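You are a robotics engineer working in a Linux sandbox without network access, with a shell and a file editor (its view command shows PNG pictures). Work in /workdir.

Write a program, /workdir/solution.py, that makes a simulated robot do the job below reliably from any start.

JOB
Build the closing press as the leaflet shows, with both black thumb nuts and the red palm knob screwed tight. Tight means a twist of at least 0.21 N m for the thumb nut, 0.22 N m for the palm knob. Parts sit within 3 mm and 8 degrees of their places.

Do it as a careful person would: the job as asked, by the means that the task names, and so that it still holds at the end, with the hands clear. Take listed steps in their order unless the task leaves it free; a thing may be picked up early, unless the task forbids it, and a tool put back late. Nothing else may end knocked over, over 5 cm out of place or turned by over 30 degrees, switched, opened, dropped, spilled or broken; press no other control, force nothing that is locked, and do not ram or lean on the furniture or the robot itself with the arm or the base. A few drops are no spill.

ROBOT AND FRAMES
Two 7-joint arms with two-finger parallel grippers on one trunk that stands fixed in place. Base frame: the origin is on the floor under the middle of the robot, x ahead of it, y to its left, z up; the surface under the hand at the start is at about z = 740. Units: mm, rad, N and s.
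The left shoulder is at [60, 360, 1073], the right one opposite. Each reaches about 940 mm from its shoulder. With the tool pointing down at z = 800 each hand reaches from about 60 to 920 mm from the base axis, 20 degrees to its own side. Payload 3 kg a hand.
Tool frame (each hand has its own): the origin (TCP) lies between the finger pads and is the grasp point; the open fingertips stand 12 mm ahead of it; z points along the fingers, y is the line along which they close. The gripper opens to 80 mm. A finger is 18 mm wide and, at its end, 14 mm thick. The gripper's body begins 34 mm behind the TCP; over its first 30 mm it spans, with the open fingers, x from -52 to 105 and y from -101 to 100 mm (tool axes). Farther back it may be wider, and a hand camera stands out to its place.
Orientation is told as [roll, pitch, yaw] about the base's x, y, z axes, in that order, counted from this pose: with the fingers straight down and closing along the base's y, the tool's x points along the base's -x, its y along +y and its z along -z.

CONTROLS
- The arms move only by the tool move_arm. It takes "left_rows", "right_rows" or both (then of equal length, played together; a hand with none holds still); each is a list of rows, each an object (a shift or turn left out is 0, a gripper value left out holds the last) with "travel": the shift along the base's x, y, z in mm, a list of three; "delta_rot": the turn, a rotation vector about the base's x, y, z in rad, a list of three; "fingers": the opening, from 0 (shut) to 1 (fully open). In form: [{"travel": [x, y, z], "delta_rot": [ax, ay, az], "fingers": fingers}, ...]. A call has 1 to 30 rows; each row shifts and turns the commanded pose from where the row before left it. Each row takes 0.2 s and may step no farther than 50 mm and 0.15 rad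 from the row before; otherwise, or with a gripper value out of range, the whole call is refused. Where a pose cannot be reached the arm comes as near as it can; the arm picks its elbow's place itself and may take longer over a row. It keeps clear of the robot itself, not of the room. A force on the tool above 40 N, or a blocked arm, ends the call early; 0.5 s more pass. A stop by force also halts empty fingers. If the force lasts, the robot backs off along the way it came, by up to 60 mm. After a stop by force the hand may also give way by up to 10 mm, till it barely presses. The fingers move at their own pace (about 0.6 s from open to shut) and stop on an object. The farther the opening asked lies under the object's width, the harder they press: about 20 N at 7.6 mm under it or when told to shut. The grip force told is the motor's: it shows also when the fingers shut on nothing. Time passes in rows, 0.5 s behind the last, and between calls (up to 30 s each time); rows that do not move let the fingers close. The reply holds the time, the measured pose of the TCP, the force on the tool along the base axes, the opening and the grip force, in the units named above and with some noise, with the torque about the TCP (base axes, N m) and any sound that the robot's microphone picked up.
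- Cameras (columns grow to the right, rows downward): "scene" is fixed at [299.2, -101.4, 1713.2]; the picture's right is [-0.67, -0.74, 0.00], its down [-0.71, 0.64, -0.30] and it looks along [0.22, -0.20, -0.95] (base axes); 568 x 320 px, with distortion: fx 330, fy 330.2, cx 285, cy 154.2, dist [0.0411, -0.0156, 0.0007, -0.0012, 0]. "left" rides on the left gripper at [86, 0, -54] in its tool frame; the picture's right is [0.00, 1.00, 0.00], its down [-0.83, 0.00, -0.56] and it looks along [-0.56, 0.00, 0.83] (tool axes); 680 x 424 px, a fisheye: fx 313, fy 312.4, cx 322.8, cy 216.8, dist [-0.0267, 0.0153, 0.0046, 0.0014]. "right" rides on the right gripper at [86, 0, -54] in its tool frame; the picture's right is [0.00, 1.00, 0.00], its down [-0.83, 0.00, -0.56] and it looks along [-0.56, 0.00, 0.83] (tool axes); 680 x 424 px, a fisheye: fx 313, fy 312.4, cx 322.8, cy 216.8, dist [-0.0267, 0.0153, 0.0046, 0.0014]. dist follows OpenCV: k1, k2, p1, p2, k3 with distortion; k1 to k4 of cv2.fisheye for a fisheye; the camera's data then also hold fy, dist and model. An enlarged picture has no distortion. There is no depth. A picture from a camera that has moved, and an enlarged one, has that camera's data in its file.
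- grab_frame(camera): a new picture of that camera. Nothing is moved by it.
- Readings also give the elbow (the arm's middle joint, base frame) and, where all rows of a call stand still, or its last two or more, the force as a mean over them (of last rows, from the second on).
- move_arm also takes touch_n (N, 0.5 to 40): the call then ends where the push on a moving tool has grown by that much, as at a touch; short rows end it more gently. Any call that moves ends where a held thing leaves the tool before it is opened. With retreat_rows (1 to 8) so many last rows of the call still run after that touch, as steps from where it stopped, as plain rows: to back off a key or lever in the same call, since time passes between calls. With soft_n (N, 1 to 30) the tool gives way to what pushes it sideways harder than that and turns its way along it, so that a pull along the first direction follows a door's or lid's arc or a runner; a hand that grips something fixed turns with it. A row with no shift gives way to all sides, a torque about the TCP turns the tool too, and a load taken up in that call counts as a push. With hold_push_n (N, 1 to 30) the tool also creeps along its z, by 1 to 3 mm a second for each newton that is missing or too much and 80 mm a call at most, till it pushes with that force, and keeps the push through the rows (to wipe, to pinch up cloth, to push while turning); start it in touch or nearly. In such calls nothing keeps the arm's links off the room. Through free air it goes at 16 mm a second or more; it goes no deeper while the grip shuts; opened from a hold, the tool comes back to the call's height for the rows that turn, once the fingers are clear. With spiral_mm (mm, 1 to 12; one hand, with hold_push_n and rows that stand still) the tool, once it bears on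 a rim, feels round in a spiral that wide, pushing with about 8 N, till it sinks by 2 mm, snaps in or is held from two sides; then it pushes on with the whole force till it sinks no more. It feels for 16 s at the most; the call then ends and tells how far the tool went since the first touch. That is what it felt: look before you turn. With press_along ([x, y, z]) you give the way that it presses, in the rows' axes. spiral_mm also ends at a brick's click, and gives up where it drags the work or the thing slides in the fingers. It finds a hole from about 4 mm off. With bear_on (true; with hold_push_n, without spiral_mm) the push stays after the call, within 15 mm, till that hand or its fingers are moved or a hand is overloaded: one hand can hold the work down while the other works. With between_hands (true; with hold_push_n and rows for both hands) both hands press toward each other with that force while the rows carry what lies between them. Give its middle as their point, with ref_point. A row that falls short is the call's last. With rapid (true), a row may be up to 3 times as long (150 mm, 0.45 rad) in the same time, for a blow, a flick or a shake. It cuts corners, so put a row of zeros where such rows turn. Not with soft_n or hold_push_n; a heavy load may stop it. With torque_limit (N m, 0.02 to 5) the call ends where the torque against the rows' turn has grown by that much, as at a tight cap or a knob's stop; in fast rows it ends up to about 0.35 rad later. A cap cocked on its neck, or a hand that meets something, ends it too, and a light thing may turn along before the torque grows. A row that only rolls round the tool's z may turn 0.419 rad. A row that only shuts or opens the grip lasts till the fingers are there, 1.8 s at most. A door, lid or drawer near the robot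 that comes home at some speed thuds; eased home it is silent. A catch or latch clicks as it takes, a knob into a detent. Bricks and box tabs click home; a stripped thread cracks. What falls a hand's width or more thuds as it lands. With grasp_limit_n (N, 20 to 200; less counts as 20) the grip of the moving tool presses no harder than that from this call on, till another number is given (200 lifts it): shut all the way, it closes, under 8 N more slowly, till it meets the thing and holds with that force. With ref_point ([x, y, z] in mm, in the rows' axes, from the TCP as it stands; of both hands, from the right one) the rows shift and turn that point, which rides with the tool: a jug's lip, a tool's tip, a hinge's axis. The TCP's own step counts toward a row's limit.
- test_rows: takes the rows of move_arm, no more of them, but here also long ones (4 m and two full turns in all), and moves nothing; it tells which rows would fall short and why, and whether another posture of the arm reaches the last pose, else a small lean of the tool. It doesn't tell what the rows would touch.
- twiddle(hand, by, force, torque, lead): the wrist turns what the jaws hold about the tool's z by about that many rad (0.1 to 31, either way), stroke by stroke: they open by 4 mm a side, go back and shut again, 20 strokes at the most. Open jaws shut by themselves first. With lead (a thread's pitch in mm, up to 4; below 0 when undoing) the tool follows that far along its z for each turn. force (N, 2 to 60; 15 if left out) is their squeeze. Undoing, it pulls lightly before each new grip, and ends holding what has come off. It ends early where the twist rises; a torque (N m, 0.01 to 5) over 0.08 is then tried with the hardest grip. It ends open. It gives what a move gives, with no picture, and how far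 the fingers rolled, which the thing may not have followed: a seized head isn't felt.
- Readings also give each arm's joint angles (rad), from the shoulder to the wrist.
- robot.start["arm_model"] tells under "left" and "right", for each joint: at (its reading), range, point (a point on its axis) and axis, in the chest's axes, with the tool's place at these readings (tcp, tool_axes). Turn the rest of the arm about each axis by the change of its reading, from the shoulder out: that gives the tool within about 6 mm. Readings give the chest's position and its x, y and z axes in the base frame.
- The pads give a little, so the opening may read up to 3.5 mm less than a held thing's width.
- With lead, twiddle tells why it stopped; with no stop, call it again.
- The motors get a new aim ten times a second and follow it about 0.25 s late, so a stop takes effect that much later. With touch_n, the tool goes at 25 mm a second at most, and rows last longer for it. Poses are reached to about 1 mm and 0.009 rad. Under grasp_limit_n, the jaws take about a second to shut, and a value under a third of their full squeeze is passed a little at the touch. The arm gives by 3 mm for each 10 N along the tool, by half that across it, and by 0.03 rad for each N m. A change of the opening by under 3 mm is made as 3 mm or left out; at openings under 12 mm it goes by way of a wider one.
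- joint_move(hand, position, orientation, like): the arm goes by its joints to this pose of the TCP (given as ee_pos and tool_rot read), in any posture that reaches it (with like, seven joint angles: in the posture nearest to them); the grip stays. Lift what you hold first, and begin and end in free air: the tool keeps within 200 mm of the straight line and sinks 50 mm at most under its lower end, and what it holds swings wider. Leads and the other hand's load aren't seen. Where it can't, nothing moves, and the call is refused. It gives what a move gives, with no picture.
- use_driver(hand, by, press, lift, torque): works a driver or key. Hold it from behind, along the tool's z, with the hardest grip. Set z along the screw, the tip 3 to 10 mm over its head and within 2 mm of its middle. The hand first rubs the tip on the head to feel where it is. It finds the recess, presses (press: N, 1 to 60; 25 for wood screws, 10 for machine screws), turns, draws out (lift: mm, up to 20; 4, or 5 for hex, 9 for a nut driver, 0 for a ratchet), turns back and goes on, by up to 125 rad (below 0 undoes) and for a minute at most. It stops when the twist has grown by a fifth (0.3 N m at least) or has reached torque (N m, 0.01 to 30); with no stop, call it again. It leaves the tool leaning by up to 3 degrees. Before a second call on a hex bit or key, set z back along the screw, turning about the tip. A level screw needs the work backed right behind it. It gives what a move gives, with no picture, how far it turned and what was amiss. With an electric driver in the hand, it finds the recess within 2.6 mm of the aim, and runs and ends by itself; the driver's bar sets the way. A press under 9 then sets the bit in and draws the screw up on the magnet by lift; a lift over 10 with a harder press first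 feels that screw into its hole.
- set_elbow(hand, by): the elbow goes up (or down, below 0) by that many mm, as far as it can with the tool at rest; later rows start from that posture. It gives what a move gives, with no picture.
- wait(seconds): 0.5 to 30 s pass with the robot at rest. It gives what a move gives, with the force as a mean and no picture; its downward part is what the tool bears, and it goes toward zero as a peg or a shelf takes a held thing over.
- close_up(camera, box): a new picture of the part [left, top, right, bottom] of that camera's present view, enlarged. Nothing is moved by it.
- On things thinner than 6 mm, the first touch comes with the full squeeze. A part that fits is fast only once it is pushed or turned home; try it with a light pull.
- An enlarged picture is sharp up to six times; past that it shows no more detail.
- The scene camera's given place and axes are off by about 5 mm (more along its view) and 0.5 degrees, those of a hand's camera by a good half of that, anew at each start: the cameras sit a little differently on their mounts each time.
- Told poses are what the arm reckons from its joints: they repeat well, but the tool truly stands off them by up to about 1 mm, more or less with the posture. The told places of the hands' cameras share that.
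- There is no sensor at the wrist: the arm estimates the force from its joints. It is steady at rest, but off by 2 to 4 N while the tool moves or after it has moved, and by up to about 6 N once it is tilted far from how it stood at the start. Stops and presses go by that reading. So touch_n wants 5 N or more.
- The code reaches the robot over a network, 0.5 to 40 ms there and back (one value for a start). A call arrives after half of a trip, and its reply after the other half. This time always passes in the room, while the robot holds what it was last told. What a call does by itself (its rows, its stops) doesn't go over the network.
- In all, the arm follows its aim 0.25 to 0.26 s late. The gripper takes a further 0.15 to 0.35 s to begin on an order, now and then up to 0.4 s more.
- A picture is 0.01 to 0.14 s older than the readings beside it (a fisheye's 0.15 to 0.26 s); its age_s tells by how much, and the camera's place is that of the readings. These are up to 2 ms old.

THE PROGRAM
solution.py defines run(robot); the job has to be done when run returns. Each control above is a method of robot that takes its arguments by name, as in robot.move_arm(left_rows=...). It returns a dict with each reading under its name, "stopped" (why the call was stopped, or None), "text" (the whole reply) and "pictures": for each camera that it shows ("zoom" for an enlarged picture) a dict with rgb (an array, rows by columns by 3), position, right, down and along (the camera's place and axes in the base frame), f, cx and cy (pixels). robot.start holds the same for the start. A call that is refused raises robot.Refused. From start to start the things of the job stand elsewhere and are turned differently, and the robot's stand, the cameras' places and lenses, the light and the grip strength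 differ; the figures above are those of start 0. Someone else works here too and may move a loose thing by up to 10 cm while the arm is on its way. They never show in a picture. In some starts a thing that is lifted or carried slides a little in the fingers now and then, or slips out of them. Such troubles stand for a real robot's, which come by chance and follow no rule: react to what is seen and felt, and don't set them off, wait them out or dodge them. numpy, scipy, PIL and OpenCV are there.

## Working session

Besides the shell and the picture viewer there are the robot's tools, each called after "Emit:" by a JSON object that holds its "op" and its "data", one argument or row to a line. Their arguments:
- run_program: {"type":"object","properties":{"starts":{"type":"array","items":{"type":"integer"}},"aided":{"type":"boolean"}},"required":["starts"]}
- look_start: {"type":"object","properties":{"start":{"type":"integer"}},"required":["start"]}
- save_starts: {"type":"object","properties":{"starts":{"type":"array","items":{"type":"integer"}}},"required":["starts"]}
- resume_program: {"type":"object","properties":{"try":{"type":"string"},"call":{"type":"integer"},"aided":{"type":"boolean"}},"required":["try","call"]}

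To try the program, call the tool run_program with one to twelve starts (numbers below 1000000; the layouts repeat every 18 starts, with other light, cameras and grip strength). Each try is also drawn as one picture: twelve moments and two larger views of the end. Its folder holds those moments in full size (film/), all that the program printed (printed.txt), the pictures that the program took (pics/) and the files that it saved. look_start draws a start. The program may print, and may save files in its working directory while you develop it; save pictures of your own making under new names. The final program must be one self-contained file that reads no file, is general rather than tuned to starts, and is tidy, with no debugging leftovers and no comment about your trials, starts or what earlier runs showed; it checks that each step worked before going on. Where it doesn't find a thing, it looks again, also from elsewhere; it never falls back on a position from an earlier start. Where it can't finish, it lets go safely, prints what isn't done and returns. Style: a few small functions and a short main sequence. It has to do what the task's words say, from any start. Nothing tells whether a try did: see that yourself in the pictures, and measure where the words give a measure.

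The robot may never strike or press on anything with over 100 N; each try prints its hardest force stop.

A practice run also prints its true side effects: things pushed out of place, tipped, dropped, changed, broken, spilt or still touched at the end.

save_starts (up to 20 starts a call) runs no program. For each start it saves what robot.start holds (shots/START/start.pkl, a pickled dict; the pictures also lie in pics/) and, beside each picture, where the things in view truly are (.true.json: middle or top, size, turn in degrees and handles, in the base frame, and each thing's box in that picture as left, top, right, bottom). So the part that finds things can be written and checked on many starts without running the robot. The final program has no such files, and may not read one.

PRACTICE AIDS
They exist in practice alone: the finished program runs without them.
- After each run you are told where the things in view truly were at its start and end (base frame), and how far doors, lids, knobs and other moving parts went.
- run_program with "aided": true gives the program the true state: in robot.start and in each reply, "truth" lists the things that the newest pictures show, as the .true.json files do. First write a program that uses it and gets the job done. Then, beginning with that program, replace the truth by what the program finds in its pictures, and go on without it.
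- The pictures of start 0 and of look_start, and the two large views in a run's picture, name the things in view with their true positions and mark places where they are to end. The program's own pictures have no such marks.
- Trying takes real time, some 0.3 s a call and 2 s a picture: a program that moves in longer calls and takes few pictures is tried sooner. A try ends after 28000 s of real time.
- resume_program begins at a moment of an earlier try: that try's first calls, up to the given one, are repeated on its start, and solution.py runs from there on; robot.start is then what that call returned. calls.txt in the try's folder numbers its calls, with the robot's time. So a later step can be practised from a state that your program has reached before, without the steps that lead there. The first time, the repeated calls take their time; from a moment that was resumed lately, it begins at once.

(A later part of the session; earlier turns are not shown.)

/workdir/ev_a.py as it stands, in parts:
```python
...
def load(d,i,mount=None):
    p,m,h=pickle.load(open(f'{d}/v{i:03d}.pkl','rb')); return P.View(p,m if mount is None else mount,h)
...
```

View /workdir/runs/025_start163/film.png

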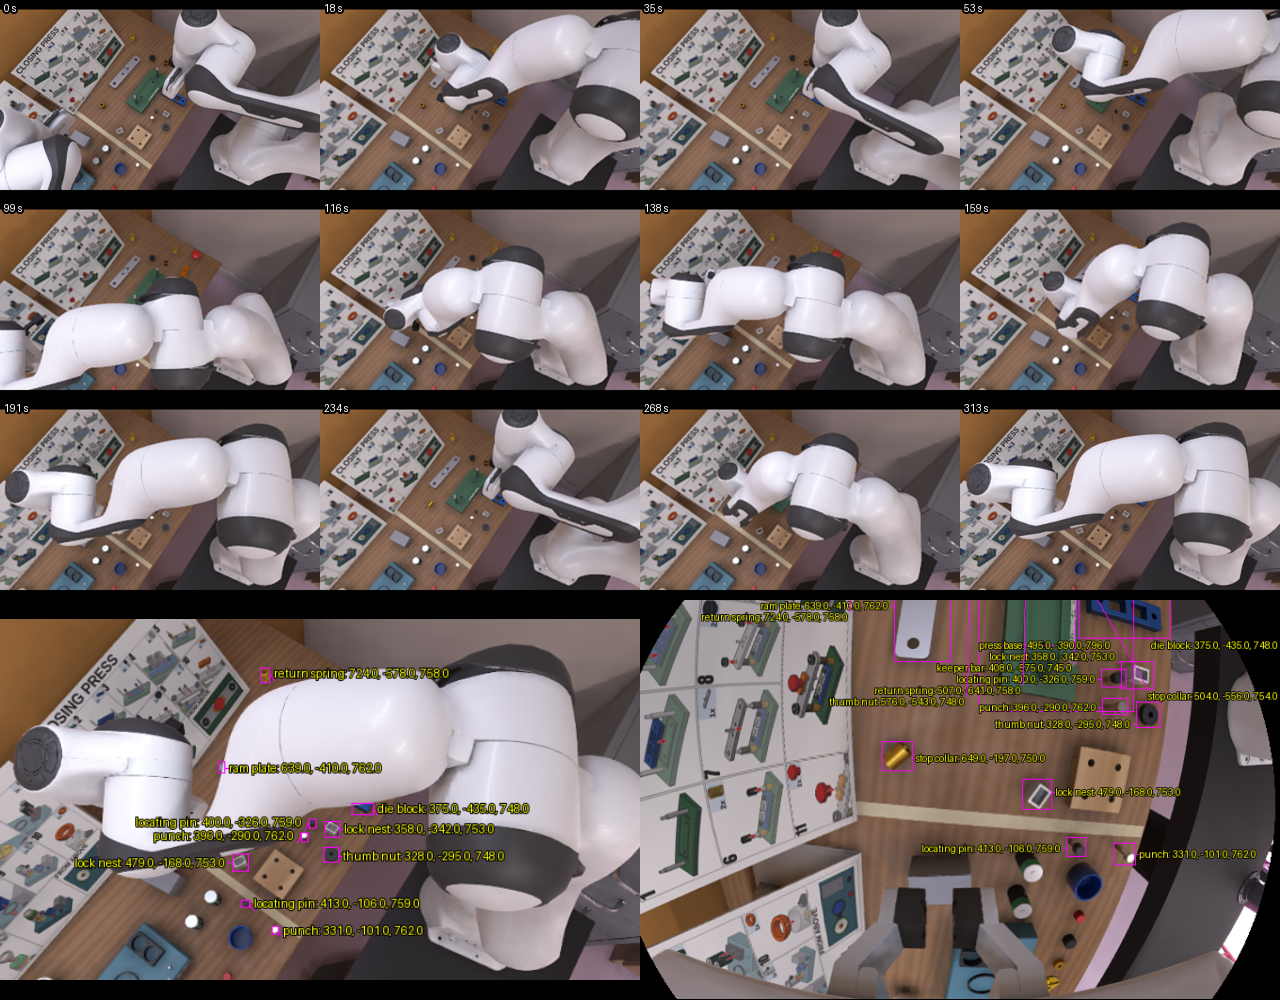

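```bash
cd /workdir; grep -c "not in the fingers" runs/02[1-3]_start16[36]/printed.txt; cp sol_skew.py solution.py; (FALL=4 timeout 500 python3 simplan2.py 20 21 23 24 > sp_fall.txt 2>&1 &)
```

```text
runs/022_start163/printed.txt:0
runs/022_start166/printed.txt:0
```

Emit:
{"op": "resume_program", "data": {
  "try": "024_start190",
  "call": 480
}}

```text
start 190: the program crashed; ended at 2069 s after 628 calls; force stops 0; side effects: press spring is still touched; picture: runs/026_start190/film.png
truly, at the start (base frame, mm): press base middle [471.0, -328.0, 796.0], turned -87.0 degrees; die block middle [315.0, -284.0, 748.0], turned 30.0 degrees; ram plate middle [570.0, -390.0, 762.0], turned -87.0 degrees; keeper bar middle [347.0, -621.0, 745.0], turned 124.0 degrees; lock nest middle [265.0, -193.0, 753.0], turned -63.0 degrees; locating pin middle [337.0, -381.0, 759.0], turned -11.0 degrees; punch middle [428.0, -128.0, 762.0], turned -60.0 degrees; stop collar middle [537.0, -117.0, 754.0], turned 34.0 degrees; return spring middle [483.0, -160.0, 758.0], turned -47.0 degrees; lock nest middle [296.0, -494.0, 753.0], turned 176.0 degrees; locating pin middle [600.0, -226.0, 759.0], turned 61.0 degrees; punch middle [285.0, -455.0, 762.0], turned 25.0 degrees; stop collar middle [587.0, -61.0, 754.0], turned 74.0 degrees; return spring middle [382.0, -402.0, 758.0], turned 2.0 degrees; thumb nut middle [522.0, -613.0, 748.0], turned -69.0 degrees; thumb nut middle [441.0, -488.0, 748.0], turned 74.0 degrees
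truly, at the end (base frame, mm): press base middle [470.0, -328.0, 796.0], turned -87.0 degrees; die block middle [470.0, -329.0, 768.0], turned 93.0 degrees; ram plate middle [570.0, -390.0, 762.0], turned -87.0 degrees; keeper bar middle [347.0, -621.0, 745.0], turned 124.0 degrees; lock nest middle [471.0, -347.0, 773.0], turned -87.0 degrees; locating pin middle [468.0, -284.0, 769.0], turned -73.0 degrees; punch middle [428.0, -128.0, 762.0], turned -60.0 degrees; stop collar middle [475.0, -408.0, 774.0], turned 10.0 degrees; return spring middle [475.0, -409.0, 842.0], turned 50.0 degrees; lock nest middle [470.0, -311.0, 773.0], turned 93.0 degrees; locating pin middle [472.0, -374.0, 769.0], turned 91.0 degrees; punch middle [285.0, -455.0, 762.0], turned 25.0 degrees; stop collar middle [467.0, -248.0, 774.0], turned 31.0 degrees; return spring middle [475.0, -409.0, 806.0], turned -4.0 degrees; thumb nut middle [522.0, -613.0, 748.0], turned -69.0 degrees; thumb nut middle [441.0, -488.0, 748.0], turned 74.0 degrees
Looking again: the fingers did not get round the fallen return spring.
Looking again: the return spring did not go in.
Looking again: the return spring did not go in.
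Looking again: the return spring did not go in.
Looking again: the return spring did not go in.
Looking again: the return spring did not go in.
Looking again: the return spring is not in the fingers.
Looking again: the return spring did not go in.
Traceback (most recent call last):
  File "solution.py", line 23, in run
    job.build_in(*P.STEPS[8]); print('done'); return
    ~~~~~~~~~~~~^^^^^^^^^^^^^
  File "/workdir/press.py", line 1021, in build_in
    raise Failed(f"the {kind.name} could not be built in")
press.Failed: the return spring could not be built in
```

```bash
cd /workdir; cp press_024.py solution.py; head -24 runs/026_start190/log.txt | cut -c1-170; cut -c1-420 sp_fall.txt; python3 -c "
import pickle; print(pickle.load(open('st190.pkl','rb'))[0])"; python3 -m pyflakes press.py 2>&1 | head; awk 'length>130' press.py | wc -l
```

```text
   ident fallen return spring -> ('fallen return spring', array([-1.04, -0.65, -0.04]))
 take fallen return spring [ 518.23 -194.49    2.66] w35 a5 turn-1.6 skew0.3 tilt 0.00 opening 35.6
   ident fallen return spring -> ('fallen return spring', array([ 0.93, -0.58, -3.14]))
 take fallen return spring [ 560.93 -170.58    0.84] w22 a-14 turn0.0 skew0.0 tilt 0.30 opening 20.3
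   ident fallen return spring -> ('fallen return spring', array([ 0.1 , -0.51,  3.13]))
 take fallen return spring [ 575.1  -185.51    2.4 ] w22 a-14 turn0.0 skew0.0 tilt -0.55 opening 31.5
   ident thumb nut -> ('thumb nut', array([ 0.41,  1.24, -0.  ]))
   ident palm knob -> ('palm knob', array([-1.79, -0.18, -0.  ]))
   ident thumb nut -> ('thumb nut', array([-1.05,  1.65,  0.02]))
   ident fallen return spring -> ('fallen return spring', array([-1.02,  0.39, -3.16]))
 take fallen return spring [ 575.25 -185.45    2.4 ] w35 a0 turn-1.6 skew0.0 tilt 0.00 opening 35.9
   ident fallen return spring -> ('fallen return spring', array([ 0.38,  0.54, -0.01]))
 take fallen return spring [ 410.38 -559.46    2.4 ] w22 a-14 turn0.0 skew0.0 tilt -0.55 opening 20.8
   ident return spring -> ('return spring', array([-1.25, -0.5 ,  1.27]))
 take return spring [ 543.75 -155.5    -0.25] w22 a0 turn0.0 skew0.0 tilt 0.00 opening 20.8
   ident thumb nut -> ('thumb nut', array([-0.45,  2.  ,  0.  ]))
   ident palm knob -> ('palm knob', array([-3.5 , -0.32,  0.  ]))
   ident thumb nut -> ('thumb nut', array([-0.94,  1.57,  0.  ]))
 take return spring [ 546.2  -153.55    0.12] w22 a0 turn0.0 skew0.0 tilt 0.00 opening 20.5
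   ident thumb nut -> ('thumb nut', array([-0.1 ,  0.31, -0.01]))
   ident palm knob -> ('palm knob', array([-2.37, -0.47, -0.  ]))
   ident thumb nut -> ('thumb nut', array([-0.96,  0.51,  0.  ]))
 take return spring [ 545.23 -154.56    0.1 ] w22 a0 turn0.0 skew0.0 tilt 0.00 opening 20.8
   ident thumb nut -> ('thumb nut', array([0.23, 0.62, 0.  ]))
20 116s MOVE die block t0.60 str0.3 g(36 0 0.0 0.0); to t0.60 str0.0; [FALL fallen lock nest]; nest g0 t0.00 room 16/7 str 0.0/0.7; MOVE fallen lock nest t0.00 str0.0 g(19 8 3.1 0.0); to t0.00 str0.0; MOVE fallen lock nest t-0.55 str0.0 g(19 -15 0.0 0.0); to t1.02 str0.0; [FALL fallen stop collar]; MOVE fallen stop collar t0.00 str0.0 g(22 8 0.0 0.3); to t0.00 str0.0; MOVE fallen stop collar t-0.55 str0.0 g(22 -15 0.
21 57s [FALL fallen lock nest]; MOVE fallen lock nest t0.30 str0.0 g(27 5 1.6 -0.3); to t0.30 str0.0; MOVE fallen lock nest t-0.55 str0.0 g(26 -15 0.0 0.0); to t1.02 str0.0; [FALL fallen return spring]; MOVE fallen return spring t0.45 str0.5 g(35 5 -1.6 0.3); to t0.45 str0.0; MOVE fallen return spring t-0.55 str0.0 g(22 -14 0.0 0.0); to t1.02 str0.0; plate g3 t0.00 room 22/48 str 0.0/0.0
23 116s [FALL fallen locating pin]; MOVE fallen locating pin t0.00 str0.0 g(14 -14 0.0 0.0); to t0.00 str0.0; MOVE fallen locating pin t-0.55 str0.4 g(14 -14 0.0 0.0); to t0.90 str0.0; [FALL fallen stop collar]; MOVE fallen stop collar t0.15 str0.3 g(28 5 1.6 0.3); to t0.15 str0.0; MOVE fallen stop collar t-0.55 str0.0 g(22 -15 0.0 0.0); to t1.02 str0.0; [FALL fallen return spring]; MOVE fallen return spring t0.15 st
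24 119s [FALL fallen lock nest]; MOVE fallen lock nest t0.00 str0.0 g(27 0 -1.6 0.0); to t0.00 str0.0; MOVE fallen lock nest t-0.55 str0.0 g(19 -15 0.0 0.0); to t1.02 str0.0; [FALL fallen stop collar]; MOVE fallen stop collar t-0.15 str0.0 g(28 -5 -1.6 0.0); to t-0.15 str0.4; MOVE fallen stop collar t-0.55 str0.0 g(22 -15 0.0 0.0); to t1.02 str0.1; [FALL fallen return spring]; MOVE fallen return spring t0.00 str0.0 g
[ 470.26967861 -327.84110259  739.98937506   -1.51790298]
python3.13: No module named pyflakes
1
```

```bash
cd /workdir; cp press.py solution.py; cp press.py press_027.py; python3 -c "
import ast; ast.parse(open('solution.py').read()); print('ok')"; grep -n "self.plan(\|moves(\|holds(\|\.jog(\|takings(" solution.py | cut -c1-140; pgrep -fa simplan
```

```text
ok
572:def takings(kind, result, here):
582:def moves(options, result, there):
782:        return [(part, found) for part in parts if (found := takings(part[0], result, self.space(part[1], part)))]
789:        choices = [(*move, part) for part, found in options for move in moves(found, result, self.space(goal, part))]
825:        return any(move[0] < 8 for move in moves(takings(result, result, here), result, there))
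854:    def holds(self, kind, grip):
861:        if not self.holds(kind, grip):
895:            if (away is None or np.linalg.norm((spot - away)[:2]) > 130) and (plan := self.plan(options, result, spot, limit)):
936:            if plan := self.plan(options, kind, letting_go(self.base, kind, along)):
954:        if self.holds(kind, grip):
1015:                    self.jog(kind, *left)
```

Emit:
{"op": "run_program", "data": {
  "starts": [200,201,202,203,204,205,206,207,208,209]
}}

```text
start 200: the program ran to its end; ended at 1281 s after 529 calls; force stops 2, the hardest at 40 N; side effects: none; picture: runs/027_start200/film.png
truly, at the start (base frame, mm): press base middle [418.0, -299.0, 796.0], turned -100.0 degrees; die block middle [264.0, -266.0, 748.0], turned -93.0 degrees; ram plate middle [547.0, -278.0, 762.0], turned -88.0 degrees; keeper bar middle [351.0, -547.0, 745.0], turned -145.0 degrees; lock nest middle [389.0, -153.0, 753.0], turned -107.0 degrees; locating pin middle [403.0, -83.0, 759.0], turned 29.0 degrees; punch middle [389.0, -24.0, 762.0], turned 18.0 degrees; stop collar middle [448.0, -104.0, 754.0], turned 100.0 degrees; return spring middle [247.0, -393.0, 758.0], turned 154.0 degrees; lock nest middle [252.0, -21.0, 753.0], turned -96.0 degrees; locating pin middle [277.0, -168.0, 759.0], turned 169.0 degrees; punch middle [512.0, -51.0, 762.0], turned -60.0 degrees; stop collar middle [512.0, -133.0, 754.0], turned -165.0 degrees; return spring middle [298.0, -393.0, 758.0], turned -29.0 degrees; thumb nut middle [502.0, -480.0, 748.0], turned 36.0 degrees; thumb nut middle [544.0, -413.0, 748.0], turned -15.0 degrees
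truly, at the end (base frame, mm): press base middle [417.0, -299.0, 796.0], turned -100.0 degrees; die block middle [417.0, -299.0, 768.0], turned 80.0 degrees; ram plate middle [417.0, -298.0, 846.0], turned -100.0 degrees; keeper bar middle [417.0, -299.0, 851.0], turned -100.0 degrees; lock nest middle [414.0, -317.0, 773.0], turned -100.0 degrees; locating pin middle [410.0, -343.0, 769.0], turned 63.0 degrees; punch middle [420.0, -280.0, 824.0], turned 28.0 degrees; stop collar middle [403.0, -377.0, 774.0], turned 100.0 degrees; return spring middle [431.0, -220.0, 806.0], turned -123.0 degrees; lock nest middle [421.0, -281.0, 773.0], turned 81.0 degrees; locating pin middle [425.0, -255.0, 769.0], turned 40.0 degrees; punch middle [414.0, -316.0, 824.0], turned -39.0 degrees; stop collar middle [430.0, -220.0, 774.0], turned -147.0 degrees; return spring middle [403.0, -378.0, 806.0], turned 5.0 degrees; thumb nut middle [403.0, -377.0, 844.0], turned 2.0 degrees; thumb nut middle [430.0, -220.0, 844.0], turned -44.0 degrees
The thumb nut is tightened to 0.45 N m.
Looking again: the arm was stopped: stopped in row 4 (right hand): the held thing left the tool; the commanded pose is now the measured one.
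The thumb nut is tightened to 0.45 N m.
The palm knob is tightened to 0.45 N m.
The press is built.

start 201: the program ran to its end; ended at 1135 s after 447 calls; force stops 0; side effects: none; picture: runs/027_start201/film.png
truly, at the start (base frame, mm): press base middle [526.0, -303.0, 796.0], turned -93.0 degrees; die block middle [358.0, -242.0, 748.0], turned -92.0 degrees; ram plate middle [642.0, -337.0, 762.0], turned -93.0 degrees; keeper bar middle [419.0, -517.0, 745.0], turned -138.0 degrees; lock nest middle [315.0, -60.0, 753.0], turned -69.0 degrees; locating pin middle [468.0, -116.0, 759.0], turned -140.0 degrees; punch middle [413.0, -311.0, 762.0], turned 1.0 degrees; stop collar middle [534.0, -129.0, 754.0], turned -91.0 degrees; return spring middle [299.0, -313.0, 758.0], turned -129.0 degrees; lock nest middle [604.0, -95.0, 753.0], turned -30.0 degrees; locating pin middle [535.0, -3.0, 759.0], turned -157.0 degrees; punch middle [408.0, -228.0, 762.0], turned 141.0 degrees; stop collar middle [636.0, -202.0, 754.0], turned -143.0 degrees; return spring middle [481.0, -471.0, 758.0], turned 60.0 degrees; thumb nut middle [387.0, -382.0, 748.0], turned -69.0 degrees; thumb nut middle [345.0, -470.0, 748.0], turned -176.0 degrees
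truly, at the end (base frame, mm): press base middle [525.0, -303.0, 796.0], turned -94.0 degrees; die block middle [525.0, -303.0, 768.0], turned -94.0 degrees; ram plate middle [525.0, -303.0, 846.0], turned -94.0 degrees; keeper bar middle [525.0, -303.0, 851.0], turned -94.0 degrees; lock nest middle [526.0, -285.0, 773.0], turned 87.0 degrees; locating pin middle [522.0, -347.0, 769.0], turned -139.0 degrees; punch middle [524.0, -321.0, 824.0], turned 52.0 degrees; stop collar middle [520.0, -382.0, 774.0], turned -94.0 degrees; return spring middle [530.0, -223.0, 806.0], turned -103.0 degrees; lock nest middle [524.0, -321.0, 773.0], turned 86.0 degrees; locating pin middle [528.0, -258.0, 769.0], turned 91.0 degrees; punch middle [527.0, -285.0, 824.0], turned -176.0 degrees; stop collar middle [530.0, -223.0, 774.0], turned -58.0 degrees; return spring middle [520.0, -382.0, 806.0], turned 59.0 degrees; thumb nut middle [520.0, -383.0, 844.0], turned -95.0 degrees; thumb nut middle [530.0, -223.0, 844.0], turned 137.0 degrees
The thumb nut is tightened to 0.45 N m.
The thumb nut is tightened to 0.45 N m.
The palm knob is tightened to 0.45 N m.
The press is built.

start 202: the program ran to its end; ended at 788 s after 439 calls; force stops 0; side effects: none; picture: runs/027_start202/film.png
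truly, at the start (base frame, mm): press base middle [495.0, -290.0, 796.0], turned -90.0 degrees; die block middle [353.0, -302.0, 748.0], turned -92.0 degrees; ram plate middle [621.0, -296.0, 762.0], turned -89.0 degrees; keeper bar middle [480.0, -452.0, 745.0], turned -134.0 degrees; lock nest middle [302.0, -52.0, 753.0], turned 56.0 degrees; locating pin middle [538.0, -136.0, 759.0], turned 173.0 degrees; punch middle [370.0, -178.0, 762.0], turned -21.0 degrees; stop collar middle [618.0, -125.0, 754.0], turned 30.0 degrees; return spring middle [490.0, -529.0, 758.0], turned 95.0 degrees; lock nest middle [665.0, -295.0, 753.0], turned 90.0 degrees; locating pin middle [328.0, -134.0, 759.0], turned -154.0 degrees; punch middle [394.0, -397.0, 762.0], turned 56.0 degrees; stop collar middle [571.0, -285.0, 754.0], turned 178.0 degrees; return spring middle [418.0, -522.0, 758.0], turned 105.0 degrees; thumb nut middle [384.0, -462.0, 748.0], turned 42.0 degrees; thumb nut middle [631.0, -538.0, 748.0], turned -168.0 degrees
truly, at the end (base frame, mm): press base middle [495.0, -290.0, 796.0], turned -90.0 degrees; die block middle [417.0, -234.0, 748.0], turned -85.0 degrees; ram plate middle [621.0, -296.0, 762.0], turned -89.0 degrees; keeper bar middle [480.0, -452.0, 745.0], turned -134.0 degrees; lock nest middle [302.0, -52.0, 753.0], turned 56.0 degrees; locating pin middle [538.0, -136.0, 759.0], turned 173.0 degrees; punch middle [622.0, -454.0, 762.0], turned -55.0 degrees; stop collar middle [618.0, -125.0, 754.0], turned 30.0 degrees; return spring middle [490.0, -529.0, 758.0], turned 95.0 degrees; lock nest middle [665.0, -295.0, 753.0], turned 90.0 degrees; locating pin middle [328.0, -134.0, 759.0], turned -154.0 degrees; punch middle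 [394.0, -397.0, 762.0], turned 56.0 degrees; stop collar middle [571.0, -285.0, 754.0], turned 178.0 degrees; return spring middle [418.0, -522.0, 758.0], turned 105.0 degrees; thumb nut middle [384.0, -462.0, 748.0], turned 42.0 degrees; thumb nut middle [631.0, -538.0, 748.0], turned -168.0 degrees
Looking again: the die block is no longer where it was.
Looking again: the die block cannot be reached.
Looking again: the die block cannot be reached.
Looking again: the die block cannot be reached.
Looking again: the die block cannot be reached.
Looking again: the die block cannot be reached.
Looking again: the die block cannot be reached.
Looking again: the die block cannot be reached.
Stopped: the die block could not be built in. Not done: die block, locating pin, locating pin, lock nest, lock nest, stop collar, stop collar, return spring, return spring, ram plate, thumb nut, thumb nut, punch, punch, keeper bar, palm knob.

start 203: the program ran to its end; ended at 1138 s after 447 calls; force stops 1, the hardest at 40 N; side effects: none; picture: runs/027_start203/film.png
truly, at the start (base frame, mm): press base middle [604.0, -320.0, 796.0], turned -98.0 degrees; die block middle [414.0, -108.0, 748.0], turned -91.0 degrees; ram plate middle [724.0, -340.0, 762.0], turned -103.0 degrees; keeper bar middle [499.0, -266.0, 745.0], turned 177.0 degrees; lock nest middle [589.0, -128.0, 753.0], turned 154.0 degrees; locating pin middle [710.0, -174.0, 759.0], turned 35.0 degrees; punch middle [424.0, -212.0, 762.0], turned -54.0 degrees; stop collar middle [487.0, -414.0, 754.0], turned 114.0 degrees; return spring middle [745.0, -506.0, 758.0], turned 149.0 degrees; lock nest middle [729.0, -129.0, 753.0], turned 86.0 degrees; locating pin middle [512.0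, -323.0, 759.0], turned -122.0 degrees; punch middle [465.0, -330.0, 762.0], turned 118.0 degrees; stop collar middle [676.0, -132.0, 754.0], turned -8.0 degrees; return spring middle [472.0, -510.0, 758.0], turned -137.0 degrees; thumb nut middle [811.0, -566.0, 748.0], turned -175.0 degrees; thumb nut middle [561.0, -514.0, 748.0], turned -55.0 degrees
truly, at the end (base frame, mm): press base middle [603.0, -320.0, 796.0], turned -98.0 degrees; die block middle [604.0, -320.0, 768.0], turned -98.0 degrees; ram plate middle [604.0, -320.0, 846.0], turned -98.0 degrees; keeper bar middle [604.0, -320.0, 851.0], turned -98.0 degrees; lock nest middle [601.0, -337.0, 773.0], turned -98.0 degrees; locating pin middle [597.0, -364.0, 769.0], turned 42.0 degrees; punch middle [607.0, -302.0, 824.0], turned -2.0 degrees; stop collar middle [592.0, -400.0, 774.0], turned 120.0 degrees; return spring middle [591.0, -399.0, 806.0], turned 150.0 degrees; lock nest middle [607.0, -301.0, 773.0], turned -98.0 degrees; locating pin middle [610.0, -275.0, 769.0], turned 134.0 degrees; punch middle [601.0, -338.0, 824.0], turned 169.0 degrees; stop collar middle [614.0, -241.0, 774.0], turned -8.0 degrees; return spring middle [615.0, -241.0, 806.0], turned -137.0 degrees; thumb nut middle [615.0, -241.0, 844.0], turned -171.0 degrees; thumb nut middle [592.0, -399.0, 844.0], turned -112.0 degrees
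The thumb nut is tightened to 0.45 N m.
The thumb nut is tightened to 0.45 N m.
The palm knob is tightened to 0.45 N m.
The press is built.

start 204: the program ran to its end; ended at 1143 s after 447 calls; force stops 0; side effects: none; picture: runs/027_start204/film.png
truly, at the start (base frame, mm): press base middle [495.0, -290.0, 796.0], turned -90.0 degrees; die block middle [367.0, -232.0, 748.0], turned 40.0 degrees; ram plate middle [620.0, -344.0, 762.0], turned -86.0 degrees; keeper bar middle [360.0, -383.0, 745.0], turned -7.0 degrees; lock nest middle [500.0, -66.0, 753.0], turned 111.0 degrees; locating pin middle [546.0, -42.0, 759.0], turned 155.0 degrees; punch middle [574.0, -163.0, 762.0], turned -138.0 degrees; stop collar middle [670.0, -54.0, 754.0], turned -33.0 degrees; return spring middle [471.0, -530.0, 758.0], turned 69.0 degrees; lock nest middle [558.0, -106.0, 753.0], turned 131.0 degrees; locating pin middle [486.0, -154.0, 759.0], turned 48.0 degrees; punch middle [325.0, -151.0, 762.0], turned -85.0 degrees; stop collar middle [641.0, -152.0, 754.0], turned 169.0 degrees; return spring middle [517.0, -549.0, 758.0], turned 163.0 degrees; thumb nut middle [515.0, -434.0, 748.0], turned 120.0 degrees; thumb nut middle [528.0, -497.0, 748.0], turned 136.0 degrees
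truly, at the end (base frame, mm): press base middle [494.0, -290.0, 796.0], turned -90.0 degrees; die block middle [494.0, -290.0, 768.0], turned 90.0 degrees; ram plate middle [494.0, -291.0, 846.0], turned -90.0 degrees; keeper bar middle [493.0, -291.0, 851.0], turned 89.0 degrees; lock nest middle [494.0, -307.0, 773.0], turned 89.0 degrees; locating pin middle [494.0, -335.0, 769.0], turned 172.0 degrees; punch middle [493.0, -308.0, 824.0], turned -130.0 degrees; stop collar middle [493.0, -370.0, 774.0], turned -50.0 degrees; return spring middle [495.0, -211.0, 806.0], turned 69.0 degrees; lock nest middle [494.0, -271.0, 773.0], turned -90.0 degrees; locating pin middle [495.0, -245.0, 769.0], turned -100.0 degrees; punch middle [494.0, -272.0, 824.0], turned -25.0 degrees; stop collar middle [495.0, -211.0, 774.0], turned -166.0 degrees; return spring middle [494.0, -369.0, 806.0], turned -169.0 degrees; thumb nut middle [494.0, -210.0, 844.0], turned 135.0 degrees; thumb nut middle [494.0, -370.0, 844.0], turned 113.0 degrees
The thumb nut is tightened to 0.45 N m.
The thumb nut is tightened to 0.45 N m.
The palm knob is tightened to 0.45 N m.
The press is built.

start 205: the program ran to its end; ended at 1242 s after 507 calls; force stops 0; side effects: none; picture: runs/027_start205/film.png
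truly, at the start (base frame, mm): press base middle [695.0, -332.0, 796.0], turned -90.0 degrees; die block middle [547.0, -249.0, 748.0], turned 146.0 degrees; ram plate middle [811.0, -368.0, 762.0], turned 105.0 degrees; keeper bar middle [731.0, -514.0, 745.0], turned 28.0 degrees; lock nest middle [839.0, -184.0, 753.0], turned -82.0 degrees; locating pin middle [710.0, -121.0, 759.0], turned 177.0 degrees; punch middle [704.0, -152.0, 762.0], turned -13.0 degrees; stop collar middle [506.0, -116.0, 754.0], turned 89.0 degrees; return spring middle [627.0, -600.0, 758.0], turned -50.0 degrees; lock nest middle [788.0, -166.0, 753.0], turned -161.0 degrees; locating pin middle [535.0, -458.0, 759.0], turned -113.0 degrees; punch middle [595.0, -458.0, 762.0], turned -150.0 degrees; stop collar middle [745.0, -60.0, 754.0], turned -93.0 degrees; return spring middle [605.0, -323.0, 758.0], turned -96.0 degrees; thumb nut middle [778.0, -227.0, 748.0], turned -68.0 degrees; thumb nut middle [591.0, -533.0, 748.0], turned 169.0 degrees
truly, at the end (base frame, mm): press base middle [695.0, -332.0, 796.0], turned -90.0 degrees; die block middle [695.0, -333.0, 768.0], turned -90.0 degrees; ram plate middle [696.0, -332.0, 846.0], turned 90.0 degrees; keeper bar middle [697.0, -332.0, 851.0], turned -90.0 degrees; lock nest middle [694.0, -315.0, 773.0], turned 91.0 degrees; locating pin middle [694.0, -288.0, 769.0], turned 32.0 degrees; punch middle [696.0, -313.0, 824.0], turned 21.0 degrees; stop collar middle [697.0, -412.0, 774.0], turned 82.0 degrees; return spring middle [695.0, -252.0, 806.0], turned -51.0 degrees; lock nest middle [695.0, -351.0, 773.0], turned -90.0 degrees; locating pin middle [695.0, -378.0, 769.0], turned -87.0 degrees; punch middle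 [696.0, -350.0, 824.0], turned -116.0 degrees; stop collar middle [694.0, -252.0, 774.0], turned -119.0 degrees; return spring middle [697.0, -411.0, 806.0], turned -96.0 degrees; thumb nut middle [695.0, -252.0, 844.0], turned 136.0 degrees; thumb nut middle [696.0, -412.0, 844.0], turned 144.0 degrees
Looking again: the stop collar is not in the fingers.
The thumb nut is tightened to 0.45 N m.
The thumb nut is tightened to 0.45 N m.
The palm knob is tightened to 0.45 N m.
The press is built.

start 206: the program ran to its end; ended at 1273 s after 526 calls; force stops 0; side effects: none; picture: runs/027_start206/film.png
truly, at the start (base frame, mm): press base middle [643.0, -343.0, 796.0], turned -83.0 degrees; die block middle [506.0, -274.0, 748.0], turned -113.0 degrees; ram plate middle [744.0, -361.0, 762.0], turned -92.0 degrees; keeper bar middle [544.0, -497.0, 745.0], turned 106.0 degrees; lock nest middle [705.0, -153.0, 753.0], turned 54.0 degrees; locating pin middle [733.0, -58.0, 759.0], turned -143.0 degrees; punch middle [629.0, -93.0, 762.0], turned -117.0 degrees; stop collar middle [465.0, -179.0, 754.0], turned 32.0 degrees; return spring middle [746.0, -612.0, 758.0], turned 74.0 degrees; lock nest middle [680.0, -205.0, 753.0], turned -180.0 degrees; locating pin middle [516.0, -53.0, 759.0], turned -90.0 degrees; punch middle [470.0, -94.0, 762.0], turned -109.0 degrees; stop collar middle [780.0, -213.0, 754.0], turned -43.0 degrees; return spring middle [799.0, -565.0, 758.0], turned 141.0 degrees; thumb nut middle [750.0, -508.0, 748.0], turned 127.0 degrees; thumb nut middle [499.0, -582.0, 748.0], turned -143.0 degrees
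truly, at the end (base frame, mm): press base middle [643.0, -343.0, 796.0], turned -84.0 degrees; die block middle [643.0, -342.0, 768.0], turned -84.0 degrees; ram plate middle [643.0, -343.0, 846.0], turned -84.0 degrees; keeper bar middle [643.0, -344.0, 851.0], turned 95.0 degrees; lock nest middle [645.0, -361.0, 773.0], turned 97.0 degrees; locating pin middle [638.0, -298.0, 769.0], turned 61.0 degrees; punch middle [644.0, -361.0, 824.0], turned -74.0 degrees; stop collar middle [635.0, -264.0, 774.0], turned -72.0 degrees; return spring middle [651.0, -423.0, 806.0], turned 74.0 degrees; lock nest middle [641.0, -324.0, 773.0], turned -84.0 degrees; locating pin middle [647.0, -388.0, 769.0], turned -58.0 degrees; punch middle [641.0, -324.0, 824.0], turned -49.0 degrees; stop collar middle [651.0, -423.0, 774.0], turned -21.0 degrees; return spring middle [633.0, -264.0, 806.0], turned 141.0 degrees; thumb nut middle [651.0, -422.0, 844.0], turned 127.0 degrees; thumb nut middle [634.0, -263.0, 844.0], turned -140.0 degrees
Looking again: the die block is no longer where it was.
The thumb nut is tightened to 0.45 N m.
The thumb nut is tightened to 0.45 N m.
The palm knob is tightened to 0.45 N m.
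The press is built.

start 207: the program ran to its end; ended at 1128 s after 451 calls; force stops 0; side effects: none; picture: runs/027_start207/film.png
truly, at the start (base frame, mm): press base middle [539.0, -426.0, 796.0], turned -94.0 degrees; die block middle [421.0, -412.0, 748.0], turned 106.0 degrees; ram plate middle [679.0, -506.0, 762.0], turned -85.0 degrees; keeper bar middle [487.0, -611.0, 745.0], turned -18.0 degrees; lock nest middle [709.0, -248.0, 753.0], turned -19.0 degrees; locating pin middle [532.0, -275.0, 759.0], turned -65.0 degrees; punch middle [404.0, -313.0, 762.0], turned 35.0 degrees; stop collar middle [597.0, -271.0, 754.0], turned -137.0 degrees; return spring middle [366.0, -627.0, 758.0], turned 54.0 degrees; lock nest middle [494.0, -683.0, 753.0], turned 94.0 degrees; locating pin middle [533.0, -184.0, 759.0], turned 146.0 degrees; punch middle [598.0, -603.0, 762.0], turned -8.0 degrees; stop collar middle [614.0, -168.0, 754.0], turned -37.0 degrees; return spring middle [507.0, -749.0, 758.0], turned 93.0 degrees; thumb nut middle [402.0, -695.0, 748.0], turned -115.0 degrees; thumb nut middle [601.0, -694.0, 748.0], turned 101.0 degrees
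truly, at the end (base frame, mm): press base middle [539.0, -426.0, 796.0], turned -94.0 degrees; die block middle [539.0, -426.0, 768.0], turned -94.0 degrees; ram plate middle [539.0, -426.0, 846.0], turned -94.0 degrees; keeper bar middle [539.0, -426.0, 851.0], turned -94.0 degrees; lock nest middle [541.0, -407.0, 773.0], turned -94.0 degrees; locating pin middle [543.0, -381.0, 769.0], turned 159.0 degrees; punch middle [538.0, -444.0, 824.0], turned 61.0 degrees; stop collar middle [533.0, -506.0, 774.0], turned -120.0 degrees; return spring middle [533.0, -506.0, 806.0], turned 52.0 degrees; lock nest middle [538.0, -443.0, 773.0], turned 85.0 degrees; locating pin middle [536.0, -470.0, 769.0], turned 172.0 degrees; punch middle [540.0, -408.0, 824.0], turned 1.0 degrees; stop collar middle [545.0, -346.0, 774.0], turned -80.0 degrees; return spring middle [545.0, -347.0, 806.0], turned 111.0 degrees; thumb nut middle [544.0, -346.0, 844.0], turned -145.0 degrees; thumb nut middle [533.0, -506.0, 844.0], turned 80.0 degrees
The thumb nut is tightened to 0.45 N m.
The thumb nut is tightened to 0.45 N m.
The palm knob is tightened to 0.45 N m.
The press is built.

start 208: the program ran to its end; ended at 1633 s after 742 calls; force stops 4, the hardest at 40 N; side effects: none; picture: runs/027_start208/film.png
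truly, at the start (base frame, mm): press base middle [471.0, -328.0, 796.0], turned -87.0 degrees; die block middle [315.0, -284.0, 748.0], turned 30.0 degrees; ram plate middle [570.0, -390.0, 762.0], turned -87.0 degrees; keeper bar middle [347.0, -621.0, 745.0], turned 125.0 degrees; lock nest middle [265.0, -192.0, 753.0], turned -63.0 degrees; locating pin middle [337.0, -381.0, 759.0], turned -11.0 degrees; punch middle [428.0, -128.0, 762.0], turned -60.0 degrees; stop collar middle [537.0, -117.0, 754.0], turned 34.0 degrees; return spring middle [483.0, -159.0, 758.0], turned -47.0 degrees; lock nest middle [296.0, -494.0, 753.0], turned 176.0 degrees; locating pin middle [600.0, -226.0, 759.0], turned 61.0 degrees; punch middle [285.0, -455.0, 762.0], turned 25.0 degrees; stop collar middle [587.0, -61.0, 754.0], turned 74.0 degrees; return spring middle [382.0, -402.0, 758.0], turned 2.0 degrees; thumb nut middle [522.0, -613.0, 748.0], turned -69.0 degrees; thumb nut middle [441.0, -488.0, 748.0], turned 74.0 degrees
truly, at the end (base frame, mm): press base middle [470.0, -328.0, 796.0], turned -87.0 degrees; die block middle [469.0, -328.0, 768.0], turned 93.0 degrees; ram plate middle [469.0, -328.0, 846.0], turned -87.0 degrees; keeper bar middle [469.0, -329.0, 851.0], turned 93.0 degrees; lock nest middle [470.0, -346.0, 773.0], turned -88.0 degrees; locating pin middle [467.0, -283.0, 769.0], turned -71.0 degrees; punch middle [470.0, -346.0, 824.0], turned -28.0 degrees; stop collar middle [473.0, -409.0, 774.0], turned 34.0 degrees; return spring middle [466.0, -247.0, 806.0], turned -47.0 degrees; lock nest middle [467.0, -310.0, 773.0], turned 93.0 degrees; locating pin middle [471.0, -373.0, 769.0], turned 96.0 degrees; punch middle [468.0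, -310.0, 824.0], turned 101.0 degrees; stop collar middle [465.0, -248.0, 774.0], turned 38.0 degrees; return spring middle [473.0, -409.0, 806.0], turned 3.0 degrees; thumb nut middle [466.0, -248.0, 844.0], turned -152.0 degrees; thumb nut middle [473.0, -408.0, 844.0], turned 58.0 degrees
Looking again: the die block did not go in.
Looking again: the die block did not go in.
Looking again: the die block did not go in.
Looking again: the stop collar is not in the fingers.
The thumb nut is tightened to 0.45 N m.
The thumb nut is tightened to 0.45 N m.
The palm knob is tightened to 0.45 N m.
The press is built.

start 209: the program ran to its end; ended at 1199 s after 496 calls; force stops 0; side effects: none; picture: runs/027_start209/film.png
truly, at the start (base frame, mm): press base middle [524.0, -319.0, 796.0], turned 82.0 degrees; die block middle [402.0, -283.0, 748.0], turned 83.0 degrees; ram plate middle [686.0, -310.0, 762.0], turned -99.0 degrees; keeper bar middle [427.0, -484.0, 745.0], turned -32.0 degrees; lock nest middle [461.0, -66.0, 753.0], turned 25.0 degrees; locating pin middle [651.0, -77.0, 759.0], turned -11.0 degrees; punch middle [610.0, -249.0, 762.0], turned 135.0 degrees; stop collar middle [666.0, -154.0, 754.0], turned 23.0 degrees; return spring middle [415.0, -610.0, 758.0], turned -151.0 degrees; lock nest middle [593.0, -171.0, 753.0], turned -122.0 degrees; locating pin middle [346.0, -441.0, 759.0], turned 0.0 degrees; punch middle [367.0, -197.0, 762.0], turned -104.0 degrees; stop collar middle [550.0, -496.0, 754.0], turned 56.0 degrees; return spring middle [646.0, -536.0, 758.0], turned 65.0 degrees; thumb nut middle [668.0, -600.0, 748.0], turned -171.0 degrees; thumb nut middle [691.0, -447.0, 748.0], turned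 15.0 degrees
truly, at the end (base frame, mm): press base middle [523.0, -319.0, 796.0], turned 82.0 degrees; die block middle [522.0, -320.0, 768.0], turned 82.0 degrees; ram plate middle [524.0, -319.0, 846.0], turned -98.0 degrees; keeper bar middle [524.0, -319.0, 851.0], turned -98.0 degrees; lock nest middle [520.0, -337.0, 773.0], turned 82.0 degrees; locating pin middle [516.0, -364.0, 769.0], turned -13.0 degrees; punch middle [527.0, -302.0, 824.0], turned 60.0 degrees; stop collar middle [534.0, -240.0, 774.0], turned 15.0 degrees; return spring middle [535.0, -239.0, 806.0], turned -152.0 degrees; lock nest middle [524.0, -302.0, 773.0], turned 82.0 degrees; locating pin middle [529.0, -275.0, 769.0], turned -47.0 degrees; punch middle [521.0, -336.0, 824.0], turned -78.0 degrees; stop collar middle [512.0, -398.0, 774.0], turned 55.0 degrees; return spring middle [512.0, -398.0, 806.0], turned 64.0 degrees; thumb nut middle [512.0, -398.0, 844.0], turned 164.0 degrees; thumb nut middle [534.0, -240.0, 844.0], turned 16.0 degrees
The thumb nut is tightened to 0.45 N m.
The thumb nut is tightened to 0.45 N m.
Looking again: the keeper bar is no longer where it was.
The palm knob is tightened to 0.45 N m.
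The press is built.
```

```bash
cd /workdir; cmp solution.py press_027.py && echo same
python3 - <<'E'
from PIL import Image, ImageDraw
S=range(200,210)
W=Image.new('RGB',(4*400,3*300))
import glob
for i,s in enumerate(S):
    f=sorted(glob.glob(f'runs/027_start{s}/pics/*_zoom.png'),key=lambda p:int(p.split('/')[-1].split('_')[0]))[-1]
    im=Image.open(f).convert('RGB'); im.thumbnail((400,300)); ImageDraw.Draw(im).text((4,4),str(s),fill=(255,255,0)); W.paste(im,(400*(i%4),300*(i//4)))
W.save('ends_027.png')
E
```

```text
same
```

View /workdir/ends_027.png

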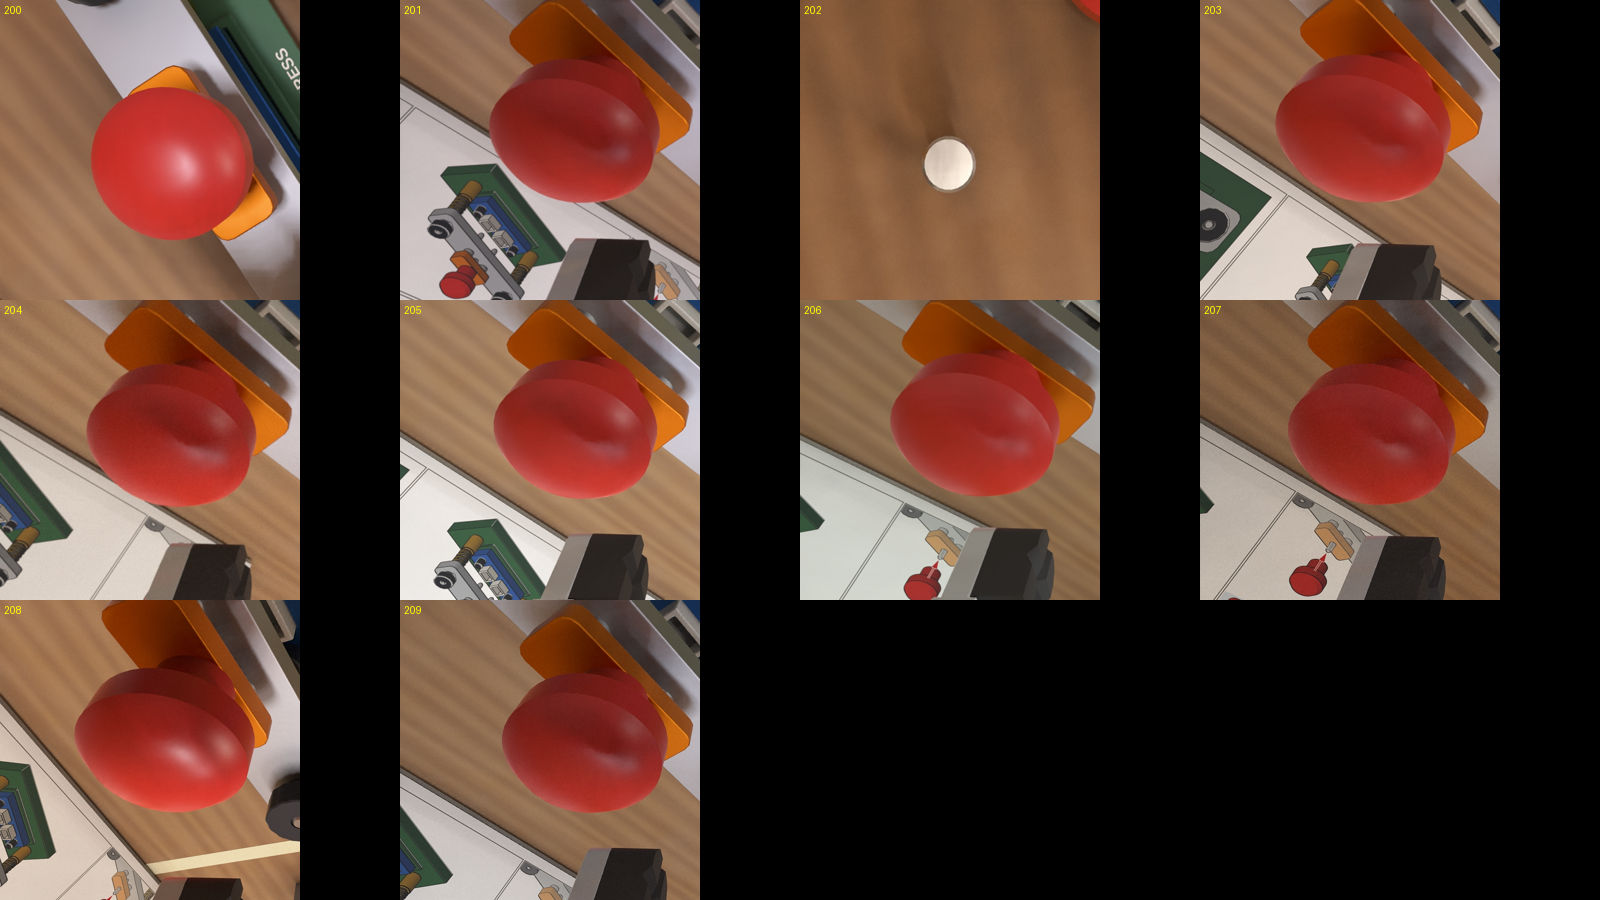

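View /workdir/runs/027_start202/film.png

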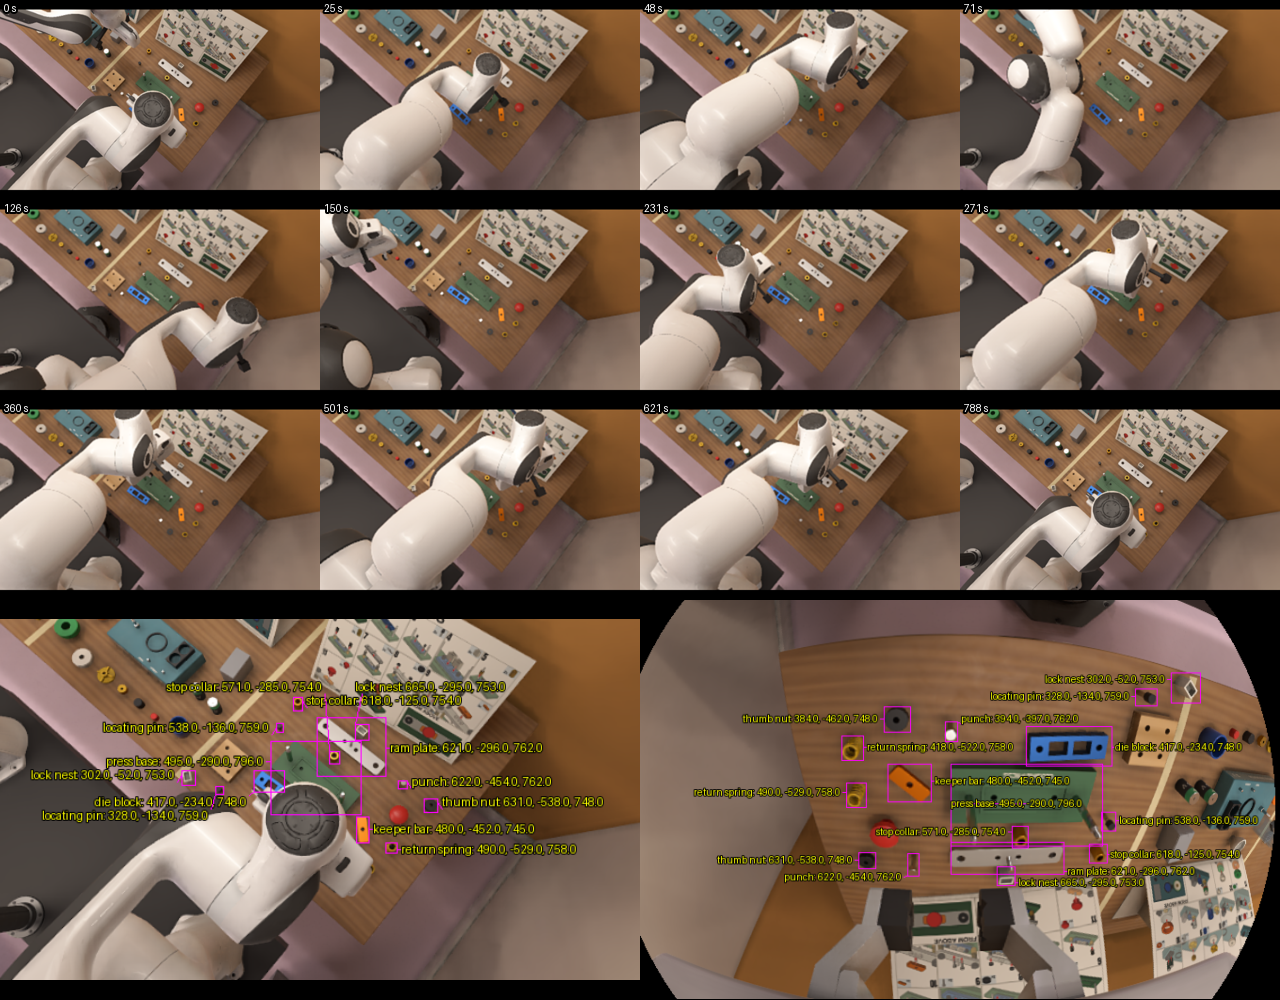

